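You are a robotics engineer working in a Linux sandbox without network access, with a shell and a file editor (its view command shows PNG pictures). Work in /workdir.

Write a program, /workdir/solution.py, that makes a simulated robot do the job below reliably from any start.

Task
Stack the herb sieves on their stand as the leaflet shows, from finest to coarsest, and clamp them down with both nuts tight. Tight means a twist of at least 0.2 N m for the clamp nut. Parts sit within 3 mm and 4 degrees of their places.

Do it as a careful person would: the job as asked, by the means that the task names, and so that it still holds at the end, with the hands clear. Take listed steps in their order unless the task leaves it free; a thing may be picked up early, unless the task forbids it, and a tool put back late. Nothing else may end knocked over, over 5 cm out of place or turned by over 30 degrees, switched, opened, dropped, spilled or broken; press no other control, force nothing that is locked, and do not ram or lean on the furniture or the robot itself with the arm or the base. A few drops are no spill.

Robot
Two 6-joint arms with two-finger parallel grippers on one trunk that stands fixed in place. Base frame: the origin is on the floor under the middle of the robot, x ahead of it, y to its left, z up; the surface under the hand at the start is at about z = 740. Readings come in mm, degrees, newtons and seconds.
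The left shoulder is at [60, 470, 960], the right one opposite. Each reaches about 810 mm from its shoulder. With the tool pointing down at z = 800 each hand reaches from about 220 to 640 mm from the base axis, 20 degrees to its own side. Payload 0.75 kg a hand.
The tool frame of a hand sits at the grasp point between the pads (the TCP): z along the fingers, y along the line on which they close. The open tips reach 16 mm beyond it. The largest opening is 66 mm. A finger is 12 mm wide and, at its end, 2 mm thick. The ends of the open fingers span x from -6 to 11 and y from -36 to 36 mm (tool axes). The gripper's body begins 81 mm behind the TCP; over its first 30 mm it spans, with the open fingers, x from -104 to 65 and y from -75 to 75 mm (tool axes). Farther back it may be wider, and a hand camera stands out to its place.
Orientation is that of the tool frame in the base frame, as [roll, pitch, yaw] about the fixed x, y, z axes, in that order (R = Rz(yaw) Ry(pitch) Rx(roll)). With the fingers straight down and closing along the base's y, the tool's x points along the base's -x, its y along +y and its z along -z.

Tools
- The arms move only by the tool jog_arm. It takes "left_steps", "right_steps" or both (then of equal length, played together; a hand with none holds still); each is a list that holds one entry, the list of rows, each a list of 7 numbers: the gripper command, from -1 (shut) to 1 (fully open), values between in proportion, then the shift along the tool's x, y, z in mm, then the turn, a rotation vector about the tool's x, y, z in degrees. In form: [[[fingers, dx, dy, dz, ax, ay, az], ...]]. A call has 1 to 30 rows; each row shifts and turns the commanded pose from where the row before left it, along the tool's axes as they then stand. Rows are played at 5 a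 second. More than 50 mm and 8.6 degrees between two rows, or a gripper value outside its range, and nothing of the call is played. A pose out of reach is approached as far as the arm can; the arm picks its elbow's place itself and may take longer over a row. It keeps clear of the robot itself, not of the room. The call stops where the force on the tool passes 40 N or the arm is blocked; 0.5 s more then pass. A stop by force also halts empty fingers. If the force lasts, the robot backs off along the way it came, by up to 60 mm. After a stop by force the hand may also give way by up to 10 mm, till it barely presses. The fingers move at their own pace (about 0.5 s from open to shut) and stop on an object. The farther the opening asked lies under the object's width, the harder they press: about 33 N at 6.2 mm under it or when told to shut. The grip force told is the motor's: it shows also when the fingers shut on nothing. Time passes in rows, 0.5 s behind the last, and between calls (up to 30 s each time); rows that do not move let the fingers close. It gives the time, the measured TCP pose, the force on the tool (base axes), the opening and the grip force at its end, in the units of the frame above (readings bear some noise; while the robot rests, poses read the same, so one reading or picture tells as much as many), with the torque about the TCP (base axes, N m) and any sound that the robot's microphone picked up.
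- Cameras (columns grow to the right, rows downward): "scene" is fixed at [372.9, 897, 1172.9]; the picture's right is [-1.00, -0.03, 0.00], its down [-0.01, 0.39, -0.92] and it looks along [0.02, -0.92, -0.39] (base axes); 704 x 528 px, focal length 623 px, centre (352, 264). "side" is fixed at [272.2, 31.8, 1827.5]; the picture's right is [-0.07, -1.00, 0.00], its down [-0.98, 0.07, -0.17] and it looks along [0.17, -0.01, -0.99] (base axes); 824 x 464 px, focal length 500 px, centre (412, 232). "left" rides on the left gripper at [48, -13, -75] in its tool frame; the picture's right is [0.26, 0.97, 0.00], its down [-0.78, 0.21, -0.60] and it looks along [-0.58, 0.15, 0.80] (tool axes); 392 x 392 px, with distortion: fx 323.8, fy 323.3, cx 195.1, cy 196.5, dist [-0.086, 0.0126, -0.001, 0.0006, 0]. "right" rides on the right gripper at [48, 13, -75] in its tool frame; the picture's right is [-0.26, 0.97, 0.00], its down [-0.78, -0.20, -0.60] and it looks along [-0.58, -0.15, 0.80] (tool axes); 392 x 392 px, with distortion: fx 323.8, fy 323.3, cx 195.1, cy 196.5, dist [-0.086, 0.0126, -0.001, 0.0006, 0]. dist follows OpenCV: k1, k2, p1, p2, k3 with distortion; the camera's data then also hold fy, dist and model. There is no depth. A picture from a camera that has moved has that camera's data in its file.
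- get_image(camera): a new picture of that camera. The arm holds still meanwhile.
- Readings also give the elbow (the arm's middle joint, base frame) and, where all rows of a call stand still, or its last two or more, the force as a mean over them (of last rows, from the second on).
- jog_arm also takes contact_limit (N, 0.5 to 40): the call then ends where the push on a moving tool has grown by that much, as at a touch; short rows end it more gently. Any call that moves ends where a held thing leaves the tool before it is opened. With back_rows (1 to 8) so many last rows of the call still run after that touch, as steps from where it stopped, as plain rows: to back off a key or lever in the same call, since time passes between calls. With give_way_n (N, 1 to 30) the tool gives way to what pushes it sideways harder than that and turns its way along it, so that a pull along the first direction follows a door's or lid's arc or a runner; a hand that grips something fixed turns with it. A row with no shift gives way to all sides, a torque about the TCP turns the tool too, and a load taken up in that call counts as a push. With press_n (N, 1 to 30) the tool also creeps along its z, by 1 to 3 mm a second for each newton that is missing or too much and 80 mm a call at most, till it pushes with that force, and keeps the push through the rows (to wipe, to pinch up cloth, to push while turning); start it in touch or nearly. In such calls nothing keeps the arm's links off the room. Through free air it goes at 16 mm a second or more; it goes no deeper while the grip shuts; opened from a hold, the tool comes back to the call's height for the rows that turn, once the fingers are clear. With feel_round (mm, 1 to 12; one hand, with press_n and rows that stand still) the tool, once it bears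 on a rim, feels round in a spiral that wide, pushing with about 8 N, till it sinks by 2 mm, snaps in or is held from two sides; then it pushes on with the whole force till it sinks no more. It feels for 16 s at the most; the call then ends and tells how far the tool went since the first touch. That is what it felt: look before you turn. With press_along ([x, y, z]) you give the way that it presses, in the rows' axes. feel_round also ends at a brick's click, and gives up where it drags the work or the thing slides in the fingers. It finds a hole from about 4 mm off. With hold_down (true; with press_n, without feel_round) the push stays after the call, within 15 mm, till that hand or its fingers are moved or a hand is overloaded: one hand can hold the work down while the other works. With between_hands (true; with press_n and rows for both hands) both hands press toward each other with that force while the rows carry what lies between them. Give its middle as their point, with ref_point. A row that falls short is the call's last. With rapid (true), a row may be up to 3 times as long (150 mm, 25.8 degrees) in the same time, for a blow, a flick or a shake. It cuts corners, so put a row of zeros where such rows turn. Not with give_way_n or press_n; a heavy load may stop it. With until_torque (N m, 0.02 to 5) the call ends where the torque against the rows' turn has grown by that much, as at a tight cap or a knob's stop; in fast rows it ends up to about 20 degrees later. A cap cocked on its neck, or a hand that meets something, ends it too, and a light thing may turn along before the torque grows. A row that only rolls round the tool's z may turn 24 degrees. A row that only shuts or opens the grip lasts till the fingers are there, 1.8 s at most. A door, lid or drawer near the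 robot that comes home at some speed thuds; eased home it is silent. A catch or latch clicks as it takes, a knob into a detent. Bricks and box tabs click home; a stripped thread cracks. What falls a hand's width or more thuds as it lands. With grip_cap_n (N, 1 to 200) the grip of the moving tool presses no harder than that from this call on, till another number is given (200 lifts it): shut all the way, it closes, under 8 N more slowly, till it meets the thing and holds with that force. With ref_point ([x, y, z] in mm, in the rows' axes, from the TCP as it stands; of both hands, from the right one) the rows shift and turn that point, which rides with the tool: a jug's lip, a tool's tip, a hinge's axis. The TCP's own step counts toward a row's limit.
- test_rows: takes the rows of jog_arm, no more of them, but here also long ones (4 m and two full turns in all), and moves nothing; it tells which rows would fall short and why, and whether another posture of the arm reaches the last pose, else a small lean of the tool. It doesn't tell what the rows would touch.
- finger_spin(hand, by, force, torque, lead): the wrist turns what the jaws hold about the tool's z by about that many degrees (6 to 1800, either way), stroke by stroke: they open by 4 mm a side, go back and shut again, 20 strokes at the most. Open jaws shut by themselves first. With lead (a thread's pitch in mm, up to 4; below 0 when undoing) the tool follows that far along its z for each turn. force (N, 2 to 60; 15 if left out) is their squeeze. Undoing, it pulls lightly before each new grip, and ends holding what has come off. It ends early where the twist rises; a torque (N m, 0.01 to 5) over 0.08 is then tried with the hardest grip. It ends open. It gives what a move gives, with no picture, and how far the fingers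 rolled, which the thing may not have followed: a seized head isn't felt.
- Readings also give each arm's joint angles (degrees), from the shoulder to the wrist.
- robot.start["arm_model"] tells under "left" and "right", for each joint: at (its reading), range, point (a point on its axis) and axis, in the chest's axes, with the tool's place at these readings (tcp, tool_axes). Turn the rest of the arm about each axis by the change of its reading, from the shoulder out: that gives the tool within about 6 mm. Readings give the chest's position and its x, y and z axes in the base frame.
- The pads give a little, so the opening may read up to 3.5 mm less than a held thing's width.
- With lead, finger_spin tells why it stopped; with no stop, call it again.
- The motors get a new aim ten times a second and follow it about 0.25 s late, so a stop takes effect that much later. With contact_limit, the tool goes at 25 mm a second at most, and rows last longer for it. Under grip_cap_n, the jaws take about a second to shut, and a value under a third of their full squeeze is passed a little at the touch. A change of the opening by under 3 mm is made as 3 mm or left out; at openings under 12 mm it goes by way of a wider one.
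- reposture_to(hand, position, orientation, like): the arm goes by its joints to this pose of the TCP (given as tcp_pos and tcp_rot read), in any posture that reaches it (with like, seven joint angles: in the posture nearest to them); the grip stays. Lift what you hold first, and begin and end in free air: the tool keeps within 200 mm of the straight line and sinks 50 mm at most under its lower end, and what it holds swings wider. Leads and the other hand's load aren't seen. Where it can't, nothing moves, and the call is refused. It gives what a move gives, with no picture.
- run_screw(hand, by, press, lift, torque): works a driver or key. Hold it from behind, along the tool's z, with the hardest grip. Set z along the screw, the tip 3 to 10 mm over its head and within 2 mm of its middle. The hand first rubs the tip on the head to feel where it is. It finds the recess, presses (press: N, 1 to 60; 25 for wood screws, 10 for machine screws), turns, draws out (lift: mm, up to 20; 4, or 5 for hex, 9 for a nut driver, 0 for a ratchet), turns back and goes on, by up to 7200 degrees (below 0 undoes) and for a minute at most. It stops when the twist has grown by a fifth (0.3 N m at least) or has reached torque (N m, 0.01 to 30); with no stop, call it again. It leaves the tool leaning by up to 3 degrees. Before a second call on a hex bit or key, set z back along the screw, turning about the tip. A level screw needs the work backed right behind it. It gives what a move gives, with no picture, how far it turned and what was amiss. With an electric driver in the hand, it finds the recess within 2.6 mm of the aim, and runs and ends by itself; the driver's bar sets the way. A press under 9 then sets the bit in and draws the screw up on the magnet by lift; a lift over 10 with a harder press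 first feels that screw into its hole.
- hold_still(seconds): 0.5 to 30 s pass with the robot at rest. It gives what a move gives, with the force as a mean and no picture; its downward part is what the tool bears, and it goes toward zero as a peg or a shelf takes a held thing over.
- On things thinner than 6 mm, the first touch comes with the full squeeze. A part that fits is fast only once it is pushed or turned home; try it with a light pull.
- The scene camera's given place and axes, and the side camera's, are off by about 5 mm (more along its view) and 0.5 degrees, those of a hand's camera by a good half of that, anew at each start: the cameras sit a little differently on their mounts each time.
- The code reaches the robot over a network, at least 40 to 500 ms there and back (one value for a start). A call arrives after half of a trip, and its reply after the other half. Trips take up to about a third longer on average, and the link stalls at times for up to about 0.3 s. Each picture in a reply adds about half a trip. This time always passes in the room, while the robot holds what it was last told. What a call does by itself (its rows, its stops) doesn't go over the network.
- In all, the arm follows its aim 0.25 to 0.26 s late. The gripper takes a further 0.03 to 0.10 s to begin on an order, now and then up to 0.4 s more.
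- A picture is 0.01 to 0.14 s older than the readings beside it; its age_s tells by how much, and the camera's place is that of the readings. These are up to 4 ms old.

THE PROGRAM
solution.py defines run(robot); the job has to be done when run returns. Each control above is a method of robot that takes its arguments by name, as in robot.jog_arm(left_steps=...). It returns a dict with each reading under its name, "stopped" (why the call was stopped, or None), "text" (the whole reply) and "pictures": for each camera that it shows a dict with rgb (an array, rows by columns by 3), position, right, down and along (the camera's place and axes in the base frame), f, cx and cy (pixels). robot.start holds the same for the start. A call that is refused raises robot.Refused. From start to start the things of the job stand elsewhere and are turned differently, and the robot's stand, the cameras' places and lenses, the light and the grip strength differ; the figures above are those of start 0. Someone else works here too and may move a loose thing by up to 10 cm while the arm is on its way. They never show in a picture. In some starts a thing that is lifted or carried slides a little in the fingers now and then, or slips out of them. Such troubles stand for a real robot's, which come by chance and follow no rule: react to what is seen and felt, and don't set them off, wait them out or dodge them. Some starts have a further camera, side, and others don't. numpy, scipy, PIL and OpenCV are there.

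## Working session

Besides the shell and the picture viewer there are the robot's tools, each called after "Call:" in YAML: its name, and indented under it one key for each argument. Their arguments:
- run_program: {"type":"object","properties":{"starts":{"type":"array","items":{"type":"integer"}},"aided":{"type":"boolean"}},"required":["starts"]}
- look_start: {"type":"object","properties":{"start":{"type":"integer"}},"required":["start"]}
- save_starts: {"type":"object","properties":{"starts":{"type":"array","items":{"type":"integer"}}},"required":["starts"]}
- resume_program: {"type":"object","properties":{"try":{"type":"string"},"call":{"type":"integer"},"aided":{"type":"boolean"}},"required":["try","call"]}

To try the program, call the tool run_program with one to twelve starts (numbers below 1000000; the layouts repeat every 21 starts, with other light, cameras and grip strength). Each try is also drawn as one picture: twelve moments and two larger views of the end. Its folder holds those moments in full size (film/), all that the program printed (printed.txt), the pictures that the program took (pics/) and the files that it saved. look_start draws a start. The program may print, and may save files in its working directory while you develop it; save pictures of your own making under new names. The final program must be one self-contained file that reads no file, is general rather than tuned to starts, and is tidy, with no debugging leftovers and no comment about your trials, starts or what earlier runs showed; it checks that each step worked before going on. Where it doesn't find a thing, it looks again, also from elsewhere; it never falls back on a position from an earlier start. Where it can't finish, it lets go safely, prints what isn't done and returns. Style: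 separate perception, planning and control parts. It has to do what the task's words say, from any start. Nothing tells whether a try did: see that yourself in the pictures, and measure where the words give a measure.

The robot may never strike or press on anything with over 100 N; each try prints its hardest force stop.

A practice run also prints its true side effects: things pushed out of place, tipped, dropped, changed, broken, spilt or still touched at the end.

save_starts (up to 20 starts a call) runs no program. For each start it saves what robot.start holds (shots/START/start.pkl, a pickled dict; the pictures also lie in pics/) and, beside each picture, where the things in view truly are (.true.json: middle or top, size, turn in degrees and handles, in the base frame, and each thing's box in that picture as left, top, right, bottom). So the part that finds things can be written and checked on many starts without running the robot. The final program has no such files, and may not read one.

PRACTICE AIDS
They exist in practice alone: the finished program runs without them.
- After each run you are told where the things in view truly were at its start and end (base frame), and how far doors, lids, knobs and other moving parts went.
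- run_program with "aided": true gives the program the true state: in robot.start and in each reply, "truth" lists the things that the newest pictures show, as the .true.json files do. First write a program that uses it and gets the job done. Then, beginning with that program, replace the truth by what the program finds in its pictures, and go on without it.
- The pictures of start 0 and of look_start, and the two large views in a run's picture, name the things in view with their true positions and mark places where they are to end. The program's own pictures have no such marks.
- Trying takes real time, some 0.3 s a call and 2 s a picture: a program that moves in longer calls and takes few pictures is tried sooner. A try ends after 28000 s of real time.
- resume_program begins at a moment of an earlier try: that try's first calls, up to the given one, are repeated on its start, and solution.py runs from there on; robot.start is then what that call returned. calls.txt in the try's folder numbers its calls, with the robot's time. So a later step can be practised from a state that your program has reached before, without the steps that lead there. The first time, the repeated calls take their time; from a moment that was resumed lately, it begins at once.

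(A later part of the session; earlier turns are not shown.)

```bash
cd /workdir && ls && wc -l src/*.py dev/*.py && cat src/p0_head.py && cat dev/build.sh dev/wrap.py
```

```text
dev
pics
runs
shots
solution.py
src
start0
v
   111 src/p0_head.py
   557 src/p1_see.py
   407 src/p2_plan.py
   223 src/p3_control.py
   279 src/p4_job.py
    24 dev/a1.py
    63 dev/a2.py
    14 dev/a3.py
    46 dev/a4.py
    21 dev/a5.py
   126 dev/base.py
    17 dev/cam.py
     8 dev/data.py
    34 dev/dry.py
    34 dev/e1.py
    55 dev/e2.py
    28 dev/e3.py
    23 dev/e4.py
    21 dev/e5.py
    25 dev/e6.py
    26 dev/f1.py
    15 dev/lib.py
    24 dev/mock.py
    12 dev/mont.py
    15 dev/replay.py
    22 dev/rl.py
   141 dev/see.py
    27 dev/t1.py
    34 dev/t2.py
     5 dev/t3.py
    28 dev/t4.py
    14 dev/t5.py
     8 dev/truth.py
    67 dev/wrap.py
    23 dev/x1.py
  2577 total
"""Stack the herb sieves on their stand, finest first, and clamp them with the bar and both nuts.

The file has four parts: perception (finds things and calibrates the arms with the hand cameras),
planning (grips and collision-free paths), control (moves the soft arms) and the job itself.
Lengths are in mm and angles in degrees. Poses are 4x4 matrices in the base frame.
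"""
import copy
import heapq
import itertools
import math

import cv2
import numpy as np
from scipy import ndimage

# ---------------------------------------------------------------------------------------------
# The things of the job. A part's frame is at the middle of its underside, z up, x along it.
# ---------------------------------------------------------------------------------------------

TABLE = 740.0
SIEVES = ("green", "red", "blue", "yellow", "purple", "orange")  # 0.5, 1, 2, 4, 6 and 8 mm mesh
STACK_ORDER = ("pan",) + SIEVES + ("lid",)
RING_RADIUS, RIM_INSIDE, RING_BORE, RING_HEIGHT = 39.1, 37.6, 36.2, 26.0  # the pan and the sieves
SKIRT_RADIUS, SKIRT_HEIGHT = 35.6, 8.0
LID_TOP, KNOB_RADIUS, KNOB_TOP = 10.0, 10.0, 27.0
BAR_LENGTH, BAR_WIDTH, BEAM_BOTTOM, BAR_TOP = 160.0, 24.0, 21.0, 31.4
NUT_RADIUS, NUT_HEIGHT = 12.5, 18.0
PLATE_LENGTH, PLATE_WIDTH, PLATE_BOTTOM, PLATE_TOP = 162.7, 108.4, 6.0, 17.8
SEAT_RADIUS, SEAT_TOP = 40.5, 26.2
ROD_OFFSET, ROD_RADIUS, ROD_TOP = 64.0, 4.0, 214.0

# The robot
SHOULDER = np.array([60.0, 470.0, 0.0])  # the left one, from the chest
UPPER_ARM, FOREARM, HAND, ELBOW_SET = 305.9, 300.0, 199.7, 11.3
FINGER_TIP, WIDE_OPEN = 16.0, 66.0

# ---------------------------------------------------------------------------------------------
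# Geometry
# ---------------------------------------------------------------------------------------------


def pose(rotation=np.eye(3), place=(0, 0, 0)):
    matrix = np.eye(4)
    matrix[:3, :3], matrix[:3, 3] = rotation, place
    return matrix


def shift(x=0.0, y=0.0, z=0.0):
    return pose(place=(x, y, z))


def turn(axis, angle):
    """Rotation about the x, y or z axis (0, 1, 2)."""
    c, s = math.cos(math.radians(angle)), math.sin(math.radians(angle))
    i, j = (axis + 1) % 3, (axis + 2) % 3
    matrix = np.eye(4)
    matrix[i, i], matrix[i, j], matrix[j, i], matrix[j, j] = c, -s, s, c
    return matrix


def nudge(step):
    """The pose that a shift and a rotation vector make."""
    return pose(cv2.Rodrigues(np.radians(np.asarray(step[3:], float)))[0], step[:3])


def rotation_vector(matrix):
    axis = np.array([matrix[2, 1] - matrix[1, 2], matrix[0, 2] - matrix[2, 0], matrix[1, 0] - matrix[0, 1]]) / 2
    sine = np.linalg.norm(axis)
    return axis * math.degrees(math.atan2(sine, (np.trace(matrix[:3, :3]) - 1) / 2)) / max(sine, 1e-12)


def inverse(matrix):
    return pose(matrix[:3, :3].T, -matrix[:3, :3].T @ matrix[:3, 3])


def transform(matrix, points):
    return np.asarray(points, float) @ matrix[:3, :3].T + matrix[:3, 3]


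def standing(x, y, z=TABLE, yaw=0.0):
    return shift(x, y, z) @ turn(2, yaw)


def yaw_of(matrix):
    return math.degrees(math.atan2(matrix[1, 0], matrix[0, 0]))


def lean_of(matrix):
    return math.degrees(math.acos(min(1.0, matrix[2, 2])))


def bearing(vector):
    return math.degrees(math.atan2(vector[1], vector[0]))


def wrap(angle, period=360.0):
    return (angle + period / 2) % period - period / 2


def unit(vectors):
    return vectors / (np.linalg.norm(vectors, axis=-1, keepdims=True) + 1e-12)


def ramp(value, zero, one):
    return np.clip((value - zero) / (one - zero), 0, 1)


class Failure(Exception):
    """A step did not work."""


#!/bin/bash
# build.sh [extra files]: parts + extras + dev wrapper
cd /workdir; ( for f in src/p*.py "$@" dev/wrap.py; do cat $f; echo; done ) > solution.py


# ======================= development wrapper =======================
import pickle as _pickle, traceback as _traceback, time as _time
class _Log:
    def __init__(s, robot): s.r=robot; s.start=robot.start; s.log=[('start',{},robot.start)]; s.Refused=robot.Refused; s.truth=None
    def __getattr__(s,n):
        if n.startswith('__'): raise AttributeError(n)
        f=getattr(s.r,n)
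        def g(**k):
            o=f(**k); s.log.append((n,k,o))
            if 'truth' in o and n=='get_image': s.truth=o['truth']
            return o
        return g
_run=run
def run(robot):
    global ROBOT
    np.set_printoptions(precision=1, suppress=True, linewidth=200)
    ROBOT=_Log(robot); t=_time.process_time()
    try: _run(ROBOT)
    except Exception: print(_traceback.format_exc()[-1500:])
    finally:
        _pickle.dump(ROBOT.log,open('log.pkl','wb'))
        print('calls',len(ROBOT.log)-1,'pics',sum(n=='get_image' for n,_,_ in ROBOT.log),'cpu',round(_time.process_time()-t))
_NAME={'pan':'catch pan','lid':'sieve lid','bar':'clamp bar','nut':'clamp nut','stand':'sieve stand',**{c:c+' sieve' for c in SIEVES}}
_MID={'pan':13,'lid':13.5,'bar':15.5,'nut':9,'stand':107,**{c:13 for c in SIEVES}}
def _true(kind,place):
    c=transform(place,[0,0,_MID[kind]]); T=[t for t in ROBOT.truth or [] if t['name']==_NAME[kind]]
    if not T: return None,None
    t=min(T,key=lambda t:np.linalg.norm(c-t['centre'])); return c-t['centre'],t
def report(tag,kind,sightings,place,kind2=None,place2=None):
    e,t=_true(kind,place); line=f'  {tag} {kind} '+' '.join(f'{s.hits()}/{s.expected}' for s in sightings)
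    if kind2:
        e2,t2=_true(kind2,place2); line+=f' rel {place[:3,3]-place2[:3,3]} lean {lean_of(place):.1f}'
        if t and t2: line+=f' | err {e-e2} tilt {t["tilt"]}'
    elif t: line+=f' | err {e} at {t["centre"]} tilt {t["tilt"]}'
    open('report.txt','a').write(f'{len(ROBOT.log)-1}'+line+'\n'); views=list({id(s.view.rgb):s.view for s in sightings}.values()); ims=[]
    for v in views:
        im=cv2.resize(v.rgb[...,::-1],None,fx=2,fy=2,interpolation=cv2.INTER_CUBIC)
        dot=lambda u,c:cv2.circle(im,tuple(int(x) for x in np.clip((u+.5)*2-.5,-1e4,1e4)*16),14,c,-1,cv2.LINE_AA,4)
        for s in sightings:
            if s.view.rgb is v.rgb:
                for _,uv,_,_ in s.outline():
                    for u in uv[s.view.shows(uv)] if len(uv) else []: dot(u,(255,255,0))
                for u in (s.edges if len(s.points) else []): dot(u,(255,0,255))
        ims.append(im)
    cv2.imwrite(f'r{len(ROBOT.log)-1:04d}_{tag}_{kind}.jpg',np.hstack(ims))
def _plain(o):
    if isinstance(o,np.ndarray): return {'__a':o.tolist()}
    return o
class _P(_pickle.Pickler):
    def persistent_id(s,o):
        if o is ROBOT: return 'robot'
        if isinstance(o,type) and globals().get(o.__name__) is o: return 'c:'+o.__name__
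class _U(_pickle.Unpickler):
    def persistent_load(s,i): return ROBOT if i=='robot' else globals()[i[2:]]
def checkpoint(job):
    import io,zlib
    b=io.BytesIO(); _P(b,2).dump(job); open(f'cp{len(ROBOT.log)-1:04d}.bin','wb').write(zlib.compress(b.getvalue()))
    print('cp',len(ROBOT.log)-1)
def begin(robot):
    import io,zlib,base64
    if 'RESUME' in globals():
        return _U(io.BytesIO(zlib.decompress(base64.b64decode(RESUME)))).load()
    job=Job(robot); job.survey(); checkpoint(job)
    print('things',' '.join(t.kind[:3] for t in job.world.things),[a.model.offsets() for a in job.arms])
    return job
```

```bash
cd /workdir && cat src/p1_see.py
```

```text
# ---------------------------------------------------------------------------------------------
# Perception: colours, outlines and the fit of outlines to pictures
# ---------------------------------------------------------------------------------------------

WOOD_FROM_GREY = np.array([0.18, -0.35])  # log(R/G) and log(B/G) of the table, less those of grey
PAINTS = {  # hue, its half range and the least saturation, in the same log colour plane
    "red": (-9, 22, 0.55), "orange": (-55, 14, 0.75), "yellow": (-84, 12, 0.68),
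    "green": (-140, 35, 0.3), "blue": (140, 35, 0.28), "purple": (52, 35, 0.28)}
GAMMA = 2.2


def log_colour(rgb):
    logs = np.log(cv2.GaussianBlur(rgb.astype(np.float32), (0, 0), 0.9) + 4)
    return logs[..., 0] - logs[..., 1], logs[..., 2] - logs[..., 1], logs.max(-1)


def wood_colour(images):
    """The commonest wood-like colour in one camera's images. It gives that camera's colour cast."""
    reds, blues = np.arange(0.06, 0.44, 0.01), np.arange(-0.68, -0.24, 0.01)
    counts = 0
    for image in images:
        red, blue, light = log_colour(image)
        lit = light > math.log(50)
        counts = counts + np.histogram2d(red[lit], blue[lit], [reds, blues])[0]
    i, j = np.unravel_index(ndimage.gaussian_filter(counts, 1.5).argmax(), counts.shape)
    return np.array([reds[i], blues[j]]) + 0.005


def sample(image, pixels):
    """Bilinear samples of an image at an array of pixel places."""
    flat = np.clip(pixels, -1e4, 1e4).astype(np.float32).reshape(-1, 2)
    count = len(flat)
    flat = np.vstack([flat, np.zeros((512 - count % 512, 2), np.float32)]).reshape(-1, 512, 2)
    values = cv2.remap(image, flat, None, cv2.INTER_LINEAR, borderMode=cv2.BORDER_REPLICATE)
    return values.reshape((-1,) + image.shape[2:])[:count].reshape(pixels.shape[:-1] + image.shape[2:])


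class Slack:
    """A small unknown correction of a pose (shift, rotation vector), with the spread expected of each part."""

    def __init__(self, *spread):
        self.spread = np.array(spread, float)
        self.value = np.zeros(6)


def matrix_of(link):
    return nudge(link.value) if isinstance(link, Slack) else link


def compose(chain):
    """The pose at the end of a chain of fixed poses and slacks."""
    matrix = np.eye(4)
    for link in chain:
        matrix = matrix @ matrix_of(link)
    return matrix


class View:
    """One picture, with its lens, the chain that leads to its camera and its colour classes."""

    def __init__(self, picture, wood, hand, mount, opening):
        self.rgb, self.hand, self.chain, self.opening = picture["rgb"], hand, hand + mount, opening
        self.focal = np.array([picture["f"], picture.get("fy", picture["f"])])
        self.centre = np.array([picture["cx"], picture["cy"]])
        self.distortion = np.array(picture.get("dist", np.zeros(5)), float)
        self.size = np.array(self.rgb.shape[1::-1])
        red, blue, self.light = log_colour(self.rgb)
        self.red, self.blue = red - wood[0] + WOOD_FROM_GREY[0], blue - wood[1] + WOOD_FROM_GREY[1]
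        on_wood = np.hypot(red - wood[0], blue - wood[1]) < 0.1
        self.light -= np.median(self.light[on_wood]) if on_wood.sum() > 500 else math.log(150)
        self.linear = cv2.GaussianBlur((self.rgb.astype(np.float32) / 255) ** GAMMA, (0, 0), 0.6)
        self.maps = {}
        self.hidden = np.zeros(self.rgb.shape[:2], np.float32)
        self.hidden = self.behind(*(transform(compose(hand), finger_hull(opening, side)) for side in (1, -1))).hidden

    def behind(self, *hulls):
        """The same view, less what lies behind the convex hull of each set of points."""
        view = copy.copy(self)
        view.hidden = self.hidden.copy()
        for points in hulls:
            points = transform(inverse(compose(self.chain)), points)
            if (points[:, 2] > 12).any():
                cv2.fillConvexPoly(view.hidden, cv2.convexHull(self.project(points[points[:, 2] > 12]).astype(np.int32)), 1.0)
        return view

    def map(self, name):
        """How well each pixel fits a colour class, from 0 to 1."""
        if name not in self.maps:
            saturation, lit = np.hypot(self.red, self.blue), ramp(self.light, -1.15, -0.75)
            if name == "dark":
                fits = (1 - lit) * ramp(saturation, 0.55, 0.35)
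            elif name == "grey":
                fits = lit * ramp(saturation, 0.27, 0.15)
            elif name == "wood":
                off = np.hypot(self.red - 0.2, (self.blue + 0.39) * 0.7)
                fits = ramp(off, 0.2, 0.11) * ramp(self.light, -1.5, -1.1)
            else:
                hue, width, least = PAINTS[name]
                off = np.abs(wrap(np.degrees(np.arctan2(self.blue, self.red)) - hue))
                fits = ramp(off, width + 4, width - 4) * ramp(saturation, least - 0.1, least + 0.1)
                fits = fits * ramp(self.light, -2.4, -1.9)
            self.maps[name] = fits.astype(np.float32)
        return self.maps[name]

    def project(self, points):
        """The pixels of points given in the camera's frame."""
        depth = np.maximum(points[..., 2], 1.0)
        x, y = points[..., 0] / depth, points[..., 1] / depth
        k1, k2, p1, p2, k3 = self.distortion
        r2 = np.minimum(x * x + y * y, 2.0)
        gain = 1 + r2 * (k1 + r2 * (k2 + r2 * k3))
        bent = [x * gain + 2 * p1 * x * y + p2 * (r2 + 2 * x * x), y * gain + p1 * (r2 + 2 * y * y) + 2 * p2 * x * y]
        return np.stack(bent, -1) * self.focal + self.centre

    def pixels(self, points):
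        """The pixels of points given in the base frame."""
        return self.project(transform(inverse(compose(self.chain)), points))

    def on_level(self, pixels, z):
        """Where the rays of pixels meet a level plane."""
        lens = np.array([[self.focal[0], 0, self.centre[0]], [0, self.focal[1], self.centre[1]], [0, 0, 1]])
        flat = cv2.undistortPoints(np.asarray(pixels, float).reshape(-1, 1, 2), lens, self.distortion)[:, 0]
        camera = compose(self.chain)
        rays = np.c_[flat, np.ones(len(flat))] @ camera[:3, :3].T
        return camera[:3, 3] + rays * (z - camera[2, 3]) / np.minimum(rays[:, 2:], -1e-3)

    def shows(self, pixels):
        return ((pixels > 2) & (pixels < self.size - 3)).all(-1) & (sample(self.hidden, pixels) < 0.5)


# A shape is a list of functions. Each takes the camera's place in the thing's frame and gives the points,
# tangents and outward directions of a piece of the outline, and the colour class just inside it (None: any).


def circle(radius, z, count):
    angles = (np.arange(count) + 0.5) * 2 * math.pi / count
    out = np.c_[np.cos(angles), np.sin(angles), np.zeros(count)]
    return out * radius + [0, 0, z], np.c_[-out[:, 1], out[:, 0], out[:, 2]], out


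def segment(start, end, out, step=4.0):
    start, end = np.array(start, float), np.array(end, float)
    count = max(2, int(np.linalg.norm(end - start) / step))
    points = start + (end - start) * ((np.arange(count) + 0.5) / count)[:, None]
    return points, np.tile(unit(end - start), (count, 1)), np.tile(np.array(out, float), (count, 1))


def joined(pieces, colour):
    pieces = pieces or [(np.zeros((0, 3)),) * 3]
    return tuple(np.vstack(arrays) for arrays in zip(*pieces)) + (colour,)


def line(start, end, out, colour, step=4.0):
    return lambda eye: segment(start, end, out, step) + (colour,)


def disc(radius, z, colour, count=72, at=(0, 0), hole=False):
    points, tangents, out = circle(radius, z, count)
    return lambda eye: (points + [*at, 0], tangents, -out if hole else out, colour)


def turned(rings, colour, count=72):
    """The round edges of a turned thing that lie on its silhouette. Rings are (radius, z)."""
    def piece(eye):
        pieces = []
        for radius, z in rings:
            points, tangents, out = circle(radius, z, count)
            across = unit(np.cross(tangents, points - eye))
            across *= np.sign((across * out).sum(1))[:, None]
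            outermost = np.ones(count, bool)
            for other_radius, other_z in rings:
                outermost &= (across * out).sum(1) * (other_radius - radius) + across[:, 2] * (other_z - z) < 1e-6
            pieces.append((points[outermost], tangents[outermost], across[outermost]))
        return joined(pieces, colour)
    return piece


def flanks(radius, low, high, colour, at=(0, 0), step=2.5):
    """The two straight sides of an upright cylinder."""
    def piece(eye):
        towards = eye[:2] - at
        if np.linalg.norm(towards) < radius * 1.05:
            return joined([], colour)
        half = math.degrees(math.acos(radius / np.linalg.norm(towards)))
        outs = [turn(2, bearing(towards) + side * half)[:3, 0] for side in (1, -1)]
        return joined([segment(out * radius + [*at, low], out * radius + [*at, high], out, step) for out in outs], colour)
    return piece


def block(length, width, low, high, colour):
    """The edges of a box that lie on its silhouette."""
    middle, half, axes = np.array([0, 0, (low + high) / 2]), np.array([length, width, high - low]) / 2, np.eye(3)

    def piece(eye):
        pieces, towards = [], eye - middle
        for i, a, b in itertools.product(range(3), (-1, 1), (-1, 1)):
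            j, k = (i + 1) % 3, (i + 2) % 3
            if (a * towards[j] > half[j]) != (b * towards[k] > half[k]):
                centre, along = middle + a * half[j] * axes[j] + b * half[k] * axes[k], (half[i] - 1) * axes[i]
                pieces.append(segment(centre - along, centre + along, a * axes[j] + b * axes[k]))
        return joined(pieces, colour)
    return piece


def near_arc(radius, z, colour, count=72):
    """The half of a round edge under a wall that faces the camera."""
    points, tangents, out = circle(radius, z, count)

    def piece(eye):
        facing = ((eye - points) * out).sum(1) > 0
        return points[facing], tangents[facing], out[facing], colour
    return piece


def ring_edges(colour):
    """All the edges of a sieve or the pan that show from near by, above its skirt."""
    return [disc(RING_RADIUS, RING_HEIGHT, colour), near_arc(RING_RADIUS, SKIRT_HEIGHT, colour),
            flanks(RING_RADIUS, SKIRT_HEIGHT + 1, RING_HEIGHT - 1, colour, step=1.5), disc(RIM_INSIDE, RING_HEIGHT, None)]


SIEVE_PROFILE = [(RING_RADIUS, RING_HEIGHT), (RING_RADIUS, SKIRT_HEIGHT), (SKIRT_RADIUS, 1.5), (SKIRT_RADIUS - 1.5, 0)]
SHAPES = {  # the outlines by which things are found on the table
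    **{colour: [turned(SIEVE_PROFILE, colour), flanks(RING_RADIUS, SKIRT_HEIGHT + 1, RING_HEIGHT - 1, colour)] for colour in SIEVES},
    "pan": [disc(RING_RADIUS, RING_HEIGHT, "grey")],
    "lid": [disc(RING_RADIUS, LID_TOP, "grey"), turned([(KNOB_RADIUS, LID_TOP), (KNOB_RADIUS, KNOB_TOP)], "dark", 24)],
    "bar": [block(BAR_LENGTH, BAR_WIDTH, BEAM_BOTTOM, BAR_TOP, "dark")],
    "nut": [disc(NUT_RADIUS, NUT_HEIGHT, "grey", 36)],
    "stand": [block(PLATE_LENGTH, PLATE_WIDTH, PLATE_BOTTOM, PLATE_TOP, "grey"),
              turned([(SEAT_RADIUS, PLATE_TOP), (SEAT_RADIUS, SEAT_TOP)], "dark")]}
DETAILS = {  # the edges by which they are measured from near by
    **SHAPES, **{colour: ring_edges(colour) for colour in SIEVES}, "pan": ring_edges(None)}


def finger_section(z):
    """A finger's front edge, back edge (tool x) and thickness at a place along the tool."""
    return -2.4 - 0.35 * (FINGER_TIP - z), 7.2 + 0.21 * (FINGER_TIP - z), 3.0 + 0.41 * (FINGER_TIP - z)


def finger_hull(opening, side):
    """Points that enclose one finger, with a little margin, in the tool's frame."""
    z = np.linspace(FINGER_TIP + 0.7, -58.0, 16)
    front, back, thickness = finger_section(z)
    return np.vstack([np.c_[x, side * (opening / 2 + y) + 0 * z, z]
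                      for x in (front - 0.8, back + 0.8) for y in (-0.7, thickness + 3)])


def finger_shape(opening):
    """The two long edges of each finger that the hand's own camera sees against the table."""
    edges = [((-3.3, 0.45, 13.4), (-18.5, 4.6, -30.2), (-1, -1, 0)), ((7.8, 6.6, 12.8), (17.2, 24.9, -32.0), (1, 1, 0))]
    aside = np.array([0, opening / 2, 0])
    return [line((start + aside) * mirror, (end + aside) * mirror, out * mirror, "finger", 2.0)
            for start, end, out in edges for mirror in np.array([[1, 1, 1], [1, -1, 1]])]


class Sighting:
    """A shape at the end of a chain, as one view shows it."""

    def __init__(self, view, shape, chain):
        self.view, self.shape, self.chain = view, shape, chain
        self.points, self.expected = np.zeros((0, 3)), 0

    def in_camera(self):
        return inverse(compose(self.view.chain)) @ compose(self.chain)

    def outline(self):
        """Each piece's points, their pixels and the outward directions in the picture, and its colour class."""
        relative, view = self.in_camera(), self.view
        eye = inverse(relative)[:3, 3]
        for piece in self.shape:
            points, tangents, out, colour = piece(eye)
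            across = unit(np.cross(tangents, points - eye))
            across *= np.sign((across * out).sum(1))[:, None]
            pixels, ahead, beside = (view.project(transform(relative, points + 0.1 * d)) for d in (0, tangents, across))
            normals = unit((ahead - pixels)[:, ::-1] * [-1, 1])
            normals *= np.sign((normals * (beside - pixels)).sum(1))[:, None]
            front = transform(relative, points)[:, 2] > 15
            yield points[front], pixels[front], normals[front], colour

    def probe(self, width):
        """Looks across the outline, up to width pixels each way, for edges with the right colour inside.

        Gives the points' pixels, and for each point and offset the exact offset, quality and contrast of an edge there.
        """
        view, pieces = self.view, []
        offsets = np.arange(-width - 2.5, width + 2.51, 0.5)
        for points, pixels, normals, colour in self.outline():
            shown = view.shows(pixels)
            points, pixels, normals = points[shown], pixels[shown], normals[shown]
            probes = pixels[:, None] + normals[:, None] * offsets[:, None]
            colours = sample(view.linear, probes)
            slope = np.linalg.norm(colours[:, 2:] - colours[:, :-2], axis=2)[:, 3:-3]
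            before, peak, after = slope[:, :-2], slope[:, 1:-1], slope[:, 2:]
            contrast = peak / (np.linalg.norm(colours, axis=2)[:, 5:-5] + 0.02)
            quality = (peak >= before) * (peak > after) * ramp(contrast, 0.02, 0.08) * view.shows(probes[:, 5:-5])
            if colour:
                member = sample(view.map(colour), probes)
                quality = quality * (member[:, :-10] + member[:, 2:-8]) * (2 - member[:, 10:] - member[:, 8:-2]) / 4
            exact = offsets[5:-5] + np.clip(0.25 * (before - after) / np.minimum(before - 2 * peak + after, -1e-9), -0.3, 0.3)
            pieces.append((points, normals, pixels, exact, quality, contrast))
        self.points, self.normals, *found = (np.concatenate(arrays) for arrays in zip(*pieces))
        self.edges, self.expected = found[0], len(self.points)
        return found

    def match(self, width):
        """Pairs each point of the outline with the likeliest edge near it."""
        pixels, exact, quality, contrast = self.probe(width)
        best = np.arange(len(pixels)), (quality * np.sqrt(contrast) * np.exp(-0.5 * (exact / width) ** 2)).argmax(1)
        good = quality[best] > 0.15
        self.edges = (pixels + self.normals * exact[best][:, None])[good]
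        self.points, self.normals, self.weights = self.points[good], self.normals[good], quality[best][good]

    def misfit(self, relative, moved=0.0):
        return ((self.view.project(transform(relative, self.points + moved)) - self.edges) * self.normals).sum(1)

    def hits(self):
        return int((np.abs(self.misfit(self.in_camera())) < 1.2).sum()) if len(self.points) else 0

    def linearised(self, slacks):
        """The points' misfits, and how they change with each part of these slacks, counted in spreads."""
        relative = self.in_camera()
        misfit = self.misfit(relative)
        slope = np.array([self.misfit(relative, step) - misfit for step in np.eye(3) * 0.01]).T * 100
        levers, to_thing = np.zeros((6, 6 * len(slacks))), inverse(compose(self.chain))
        for sign, chain in ((1, self.chain), (-1, self.view.chain)):
            frame = to_thing
            for link in chain:
                frame = frame @ matrix_of(link)
                if isinstance(link, Slack) and link in slacks:
                    axes, lever = frame[:3, :3], np.zeros((6, 6))
                    lever[:3, :3], lever[3:, 3:], lever[:3, 3:] = axes, axes, np.radians(np.cross(frame[:3, 3], axes.T).T)
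                    levers[:, 6 * slacks.index(link):][:, :6] += sign * lever * link.spread
        return misfit, np.c_[slope, np.radians(np.cross(self.points, slope))] @ levers

    def trust(self):
        """The weight of one point. Neighbours err alike, so an outline counts for at most 40 points of 0.5 px."""
        return min(1.0, 40 / max(len(self.points), 1)) / 0.5 ** 2


def in_spreads(slacks):
    return np.concatenate([slack.value / np.maximum(slack.spread, 1e-9) for slack in slacks])


def move_slacks(slacks, step):
    for slack, part in zip(slacks, step.reshape(-1, 6)):
        slack.value = slack.value + slack.spread * part


def adjust(sightings, slacks, scales):
    """Sets the slacks so that the outlines meet the edges matched to them. One robust step for each scale (px)."""
    for scale in scales:
        normal, pull = np.eye(6 * len(slacks)), in_spreads(slacks)
        for sighting in sightings:
            if len(sighting.points):
                misfit, jacobian = sighting.linearised(slacks)
                weights = sighting.trust() * sighting.weights / (1 + (misfit / scale) ** 2) ** 2
                normal += jacobian.T @ (jacobian * weights[:, None])
                pull += jacobian.T @ (weights * misfit)
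        move_slacks(slacks, -np.linalg.solve(normal, pull))


def seek(sightings, slacks, width, scatter=1.0, trials=300):
    """Tries many settings of the slacks, so as not to settle on the wrong one of several like edges."""
    jacobians, nearest, qualities, trusts = [], [], [], []
    for sighting in sightings:
        _, exact, quality, contrast = sighting.probe(width)
        if sighting.expected:
            quality = quality * ramp(contrast, -0.15, 0.25)
            distance = np.abs(np.arange(-width, width + 0.1, 0.5)[:, None] - exact[:, None])
            best = (quality[:, None] / (1 + distance ** 2)).argmax(2)
            jacobians.append(sighting.linearised(slacks)[1])
            nearest.append(np.take_along_axis(exact, best, 1))
            qualities.append(np.take_along_axis(quality, best, 1))
            trusts.append(np.full(sighting.expected, sighting.trust()))
    if not jacobians:
        return
    jacobian, nearest, quality, trust = (np.concatenate(arrays) for arrays in (jacobians, nearest, qualities, trusts))
    start = in_spreads(slacks)
    steps = np.random.default_rng(0).normal(size=(trials, len(start))) * np.linspace(0, 1.5 * scatter, trials)[:, None]
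    solver = np.linalg.inv(0.5 * jacobian.T @ (jacobian * trust[:, None]) + np.eye(len(start)))
    for scale in np.geomspace(width / 3, 0.9, 16):
        offsets = steps @ jacobian.T
        cells = np.arange(len(trust)), np.clip(np.round(2 * (offsets + width)).astype(int), 0, nearest.shape[1] - 1)
        misfit = nearest[cells] - offsets
        weights = trust * quality[cells] / (1 + (misfit / scale) ** 2) ** 2
        steps += ((weights * misfit) @ jacobian - start - steps) @ solver
    move_slacks(slacks, steps[(0.5 * weights.sum(1) - 0.5 * ((start + steps) ** 2).sum(1)).argmax()])


def fit(sightings, slacks, widths=(6, 3, 2)):
    """Matches and adjusts in turn, with ever narrower searches."""
    for width in widths:
        for sighting in sightings:
            sighting.match(width)
        adjust(sightings, slacks, [width, max(0.7, width * 0.4)])


def home_in(sightings, slacks, width):
    """Finds the best of all nearby fits."""
    seek(sightings, slacks, width)
    seek(sightings, slacks, 5, scatter=0.3)
    fit(sightings, slacks, (2, 2))


def shown_well(*sightings, share=0.45, least=25):
    return sum(s.hits() for s in sightings) >= max(least, share * sum(s.expected for s in sightings))


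def cylinder_hull(place, radius, low, high):
    return transform(place, np.vstack([circle(radius, z, 24)[0] for z in np.linspace(low, high, 2 + int(high - low) // 30)]))


# ---------------------------------------------------------------------------------------------
# Perception: finding the things
# ---------------------------------------------------------------------------------------------

BLOBS = {  # the colour class that gives a thing away, and the height and width of that patch
    **{colour: (colour, 16.0, 2 * RING_RADIUS) for colour in SIEVES},
    "pan": ("grey", RING_HEIGHT, 2 * RING_RADIUS), "lid": ("grey", LID_TOP, 2 * RING_RADIUS),
    "nut": ("grey", NUT_HEIGHT, 2 * NUT_RADIUS), "bar": ("dark", BAR_TOP - 5, BAR_LENGTH * 0.8),
    "stand": ("dark", SEAT_TOP - 4, 2 * SEAT_RADIUS)}
OBLONG = ("bar", "stand")


def seeds(view, kind):
    """Rough poses on the table of the patches that could be this kind of thing."""
    colour, height, width = BLOBS[kind]
    mask = ((view.map(colour) > 0.5) & (view.hidden < 0.5)).astype(np.uint8)
    stats = cv2.connectedComponentsWithStats(cv2.morphologyEx(mask, cv2.MORPH_CLOSE, np.ones((3, 3))))[2][1:]
    for left, top, columns, rows, area in stats:
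        place = view.on_level([[left + columns / 2, top + rows / 2]], TABLE + height)[0]
        distance = np.linalg.norm(place - compose(view.chain)[:3, 3])
        size = width * view.focal[0] / distance
        if distance < 800 and 0.45 < max(columns, rows) / size < 1.9 and area > 0.04 * size ** 2:
            yield standing(place[0], place[1])


def slide_to_colours(view, shape, guess, reach, scales=(1.0,), yaws=(0.0,)):
    """The pose near a guess at which the outline best encloses its colours. Reach is in mm."""
    camera = compose(view.chain)
    middle = transform(inverse(camera), guess[:3, 3])
    reach = min(reach * view.focal[0] / max(middle[2], 30.0), 90.0)
    band = max(1.5, reach / 10)
    moves = np.stack(np.meshgrid(*[np.linspace(-reach, reach, 15)] * 2), -1).reshape(-1, 2)
    best_score, best = -1.0, guess
    for yaw, scale in itertools.product(yaws, scales):
        trial = guess @ turn(2, yaw)
        trial[:3, 3] = transform(camera, middle / scale)
        score = np.zeros(len(moves))
        for _, pixels, normals, colour in Sighting(view, shape, [trial]).outline():
            if colour and len(pixels):
                probes, out = moves[:, None] + pixels[::2], band * normals[::2]
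                member = view.map(colour)
                score += (sample(member, probes - out) * (1 - sample(member, probes + out)) * view.shows(probes)).sum(1)
        if score.max() > best_score:
            best_score, best = score.max(), trial
            aside = np.append(moves[score.argmax()] / view.focal * middle[2], 0)
            best[:3, 3] = transform(camera, (middle + aside) / scale)
    return best


def looks_real(sighting, kind):
    """Whether enough of a fitted outline was found, with the table round it and the right inside."""
    view, pieces = sighting.view, list(sighting.outline())
    whole = sum(len(piece[0]) for piece in pieces)
    if sighting.expected < 0.5 * whole or sighting.hits() < max(14, 0.55 * sighting.expected):
        return False
    _, pixels, normals, _ = pieces[0]
    outside = pixels + normals * max(3.0, 0.08 * np.ptp(pixels, axis=0).max())
    if sample(view.map("wood"), outside)[view.shows(outside)].sum() < 0.2 * len(pixels):
        return False
    if kind in ("pan", "lid"):
        middle = view.pixels(transform(compose(sighting.chain), circle(5.0, KNOB_TOP - 3, 8)[0]))
        return view.shows(middle).all() and (sample(view.map("dark"), middle).mean() > 0.5) == (kind == "lid")
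    return True


def sight(view, kind, guess, reach, calibrated=True, any_yaw=False):
    """Fits one thing that stands on the table near a guess. Gives the sighting, or None."""
    yaws = (np.arange(0, 180, 7.5) if any_yaw else (-6, 0, 6)) if kind in OBLONG else (0,)
    found = slide_to_colours(view, SHAPES[kind], guess, reach, (1.0,) if calibrated else (0.87, 1.0, 1.15), yaws)
    if calibrated:
        eye, ray = compose(view.chain)[:3, 3], found[:3, 3] - compose(view.chain)[:3, 3]
        found[:3, 3] = eye + ray * (guess[2, 3] - eye[2]) / min(ray[2], -1.0)
    loose = (1.0, 0.3, 0.3) if calibrated else (30.0, 4.0, 4.0)
    slack = Slack(25, 25, *loose, 8 * (kind in OBLONG))
    sighting = Sighting(view, SHAPES[kind], [found, slack])
    fit([sighting], [slack], (8, 5, 3, 2))
    return sighting if looks_real(sighting, kind) and abs(slack.value[2]) < 4 * loose[0] else None


def detect(view, kinds, calibrated=True):
    """All sightings of these kinds of things on the table in a view, as (kind, sighting)."""
    found = []
    for kind in kinds:
        for guess in seeds(view, kind):
            sighting = sight(view, kind, guess, 0.35 * BLOBS[kind][2], calibrated, any_yaw=True)
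            if sighting and not any(kind == other and apart(place_of(sighting), place_of(seen)) < 15 for other, seen in found):
                found.append((kind, sighting))
    return found


def place_of(sighting):
    return compose(sighting.chain)


def apart(a, b):
    return math.hypot(a[0, 3] - b[0, 3], a[1, 3] - b[1, 3])


def level(matrix, z=TABLE):
    return standing(matrix[0, 3], matrix[1, 3], z, yaw_of(matrix))


def agreeing(sightings, radius):
    """Groups sightings by place, the best supported group first."""
    groups = []
    while sightings:
        near = [[b for b in sightings if apart(place_of(a), place_of(b)) < radius] for a in sightings]
        groups.append(sorted(max(near, key=lambda group: sum(s.hits() for s in group)), key=Sighting.hits, reverse=True))
        sightings = [s for s in sightings if s not in groups[-1]]
    return groups


def sight_fingers(views):
    """Finds a hand's fingers against the wood in its own views. That tells how its camera sits."""
    views = sorted(views, key=lambda view: -view.map("wood")[view.size[1] // 4:].sum())[:5]
    steady = copy.copy(views[0])
    steady.linear, steady.hidden = np.median([view.linear for view in views], axis=0), 0 * steady.hidden
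    steady.maps = {"finger": 1 - np.max([view.map("wood") * ramp(view.light, -0.7, -0.4) for view in views], axis=0)}
    slack = Slack(0.4, 0.4, 0.8, 0.3, 0.3, 0.3)
    sighting = Sighting(steady, finger_shape(steady.opening), steady.hand + [slack])
    fit([sighting], [steady.chain[-2], slack], (28, 20, 12, 6, 3, 2))
    return sighting


def calibrate(views, slacks, fixed, kinds, calibrated):
    """Fits the arms' slacks and the things' places to all views, and to the fixed sightings, at once.

    Gives the kind, pose and sightings of each thing found.
    """
    seen = [pair for view in views for pair in detect(view, kinds, calibrated)]
    things, slacks = [], slacks + [view.hand[-2] for view in views]
    for kind in kinds:
        groups = agreeing([s for k, s in seen if k == kind], 20 if calibrated else 150)
        for group in groups[:2 if kind == "nut" else 1]:
            chain = [level(place_of(group[0])), Slack(300, 300, 0, 0, 0, 30 * (kind in OBLONG))]
            for sighting in group:
                turned_by = yaw_of(place_of(sighting)) - yaw_of(chain[0])
                sighting.points = transform(turn(2, turned_by - wrap(turned_by, 180) * (kind in OBLONG)), sighting.points)
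                sighting.chain = chain
            things.append((kind, chain, group))
            slacks.append(chain[1])
    sightings = fixed + [sighting for _, _, group in things for sighting in group]
    adjust(sightings, slacks, (4, 2) if calibrated else (200, 60, 20, 8, 4, 2))
    fit(sightings, slacks, (3, 2))
    return [(kind, compose(chain), group) for kind, chain, group in things]
```

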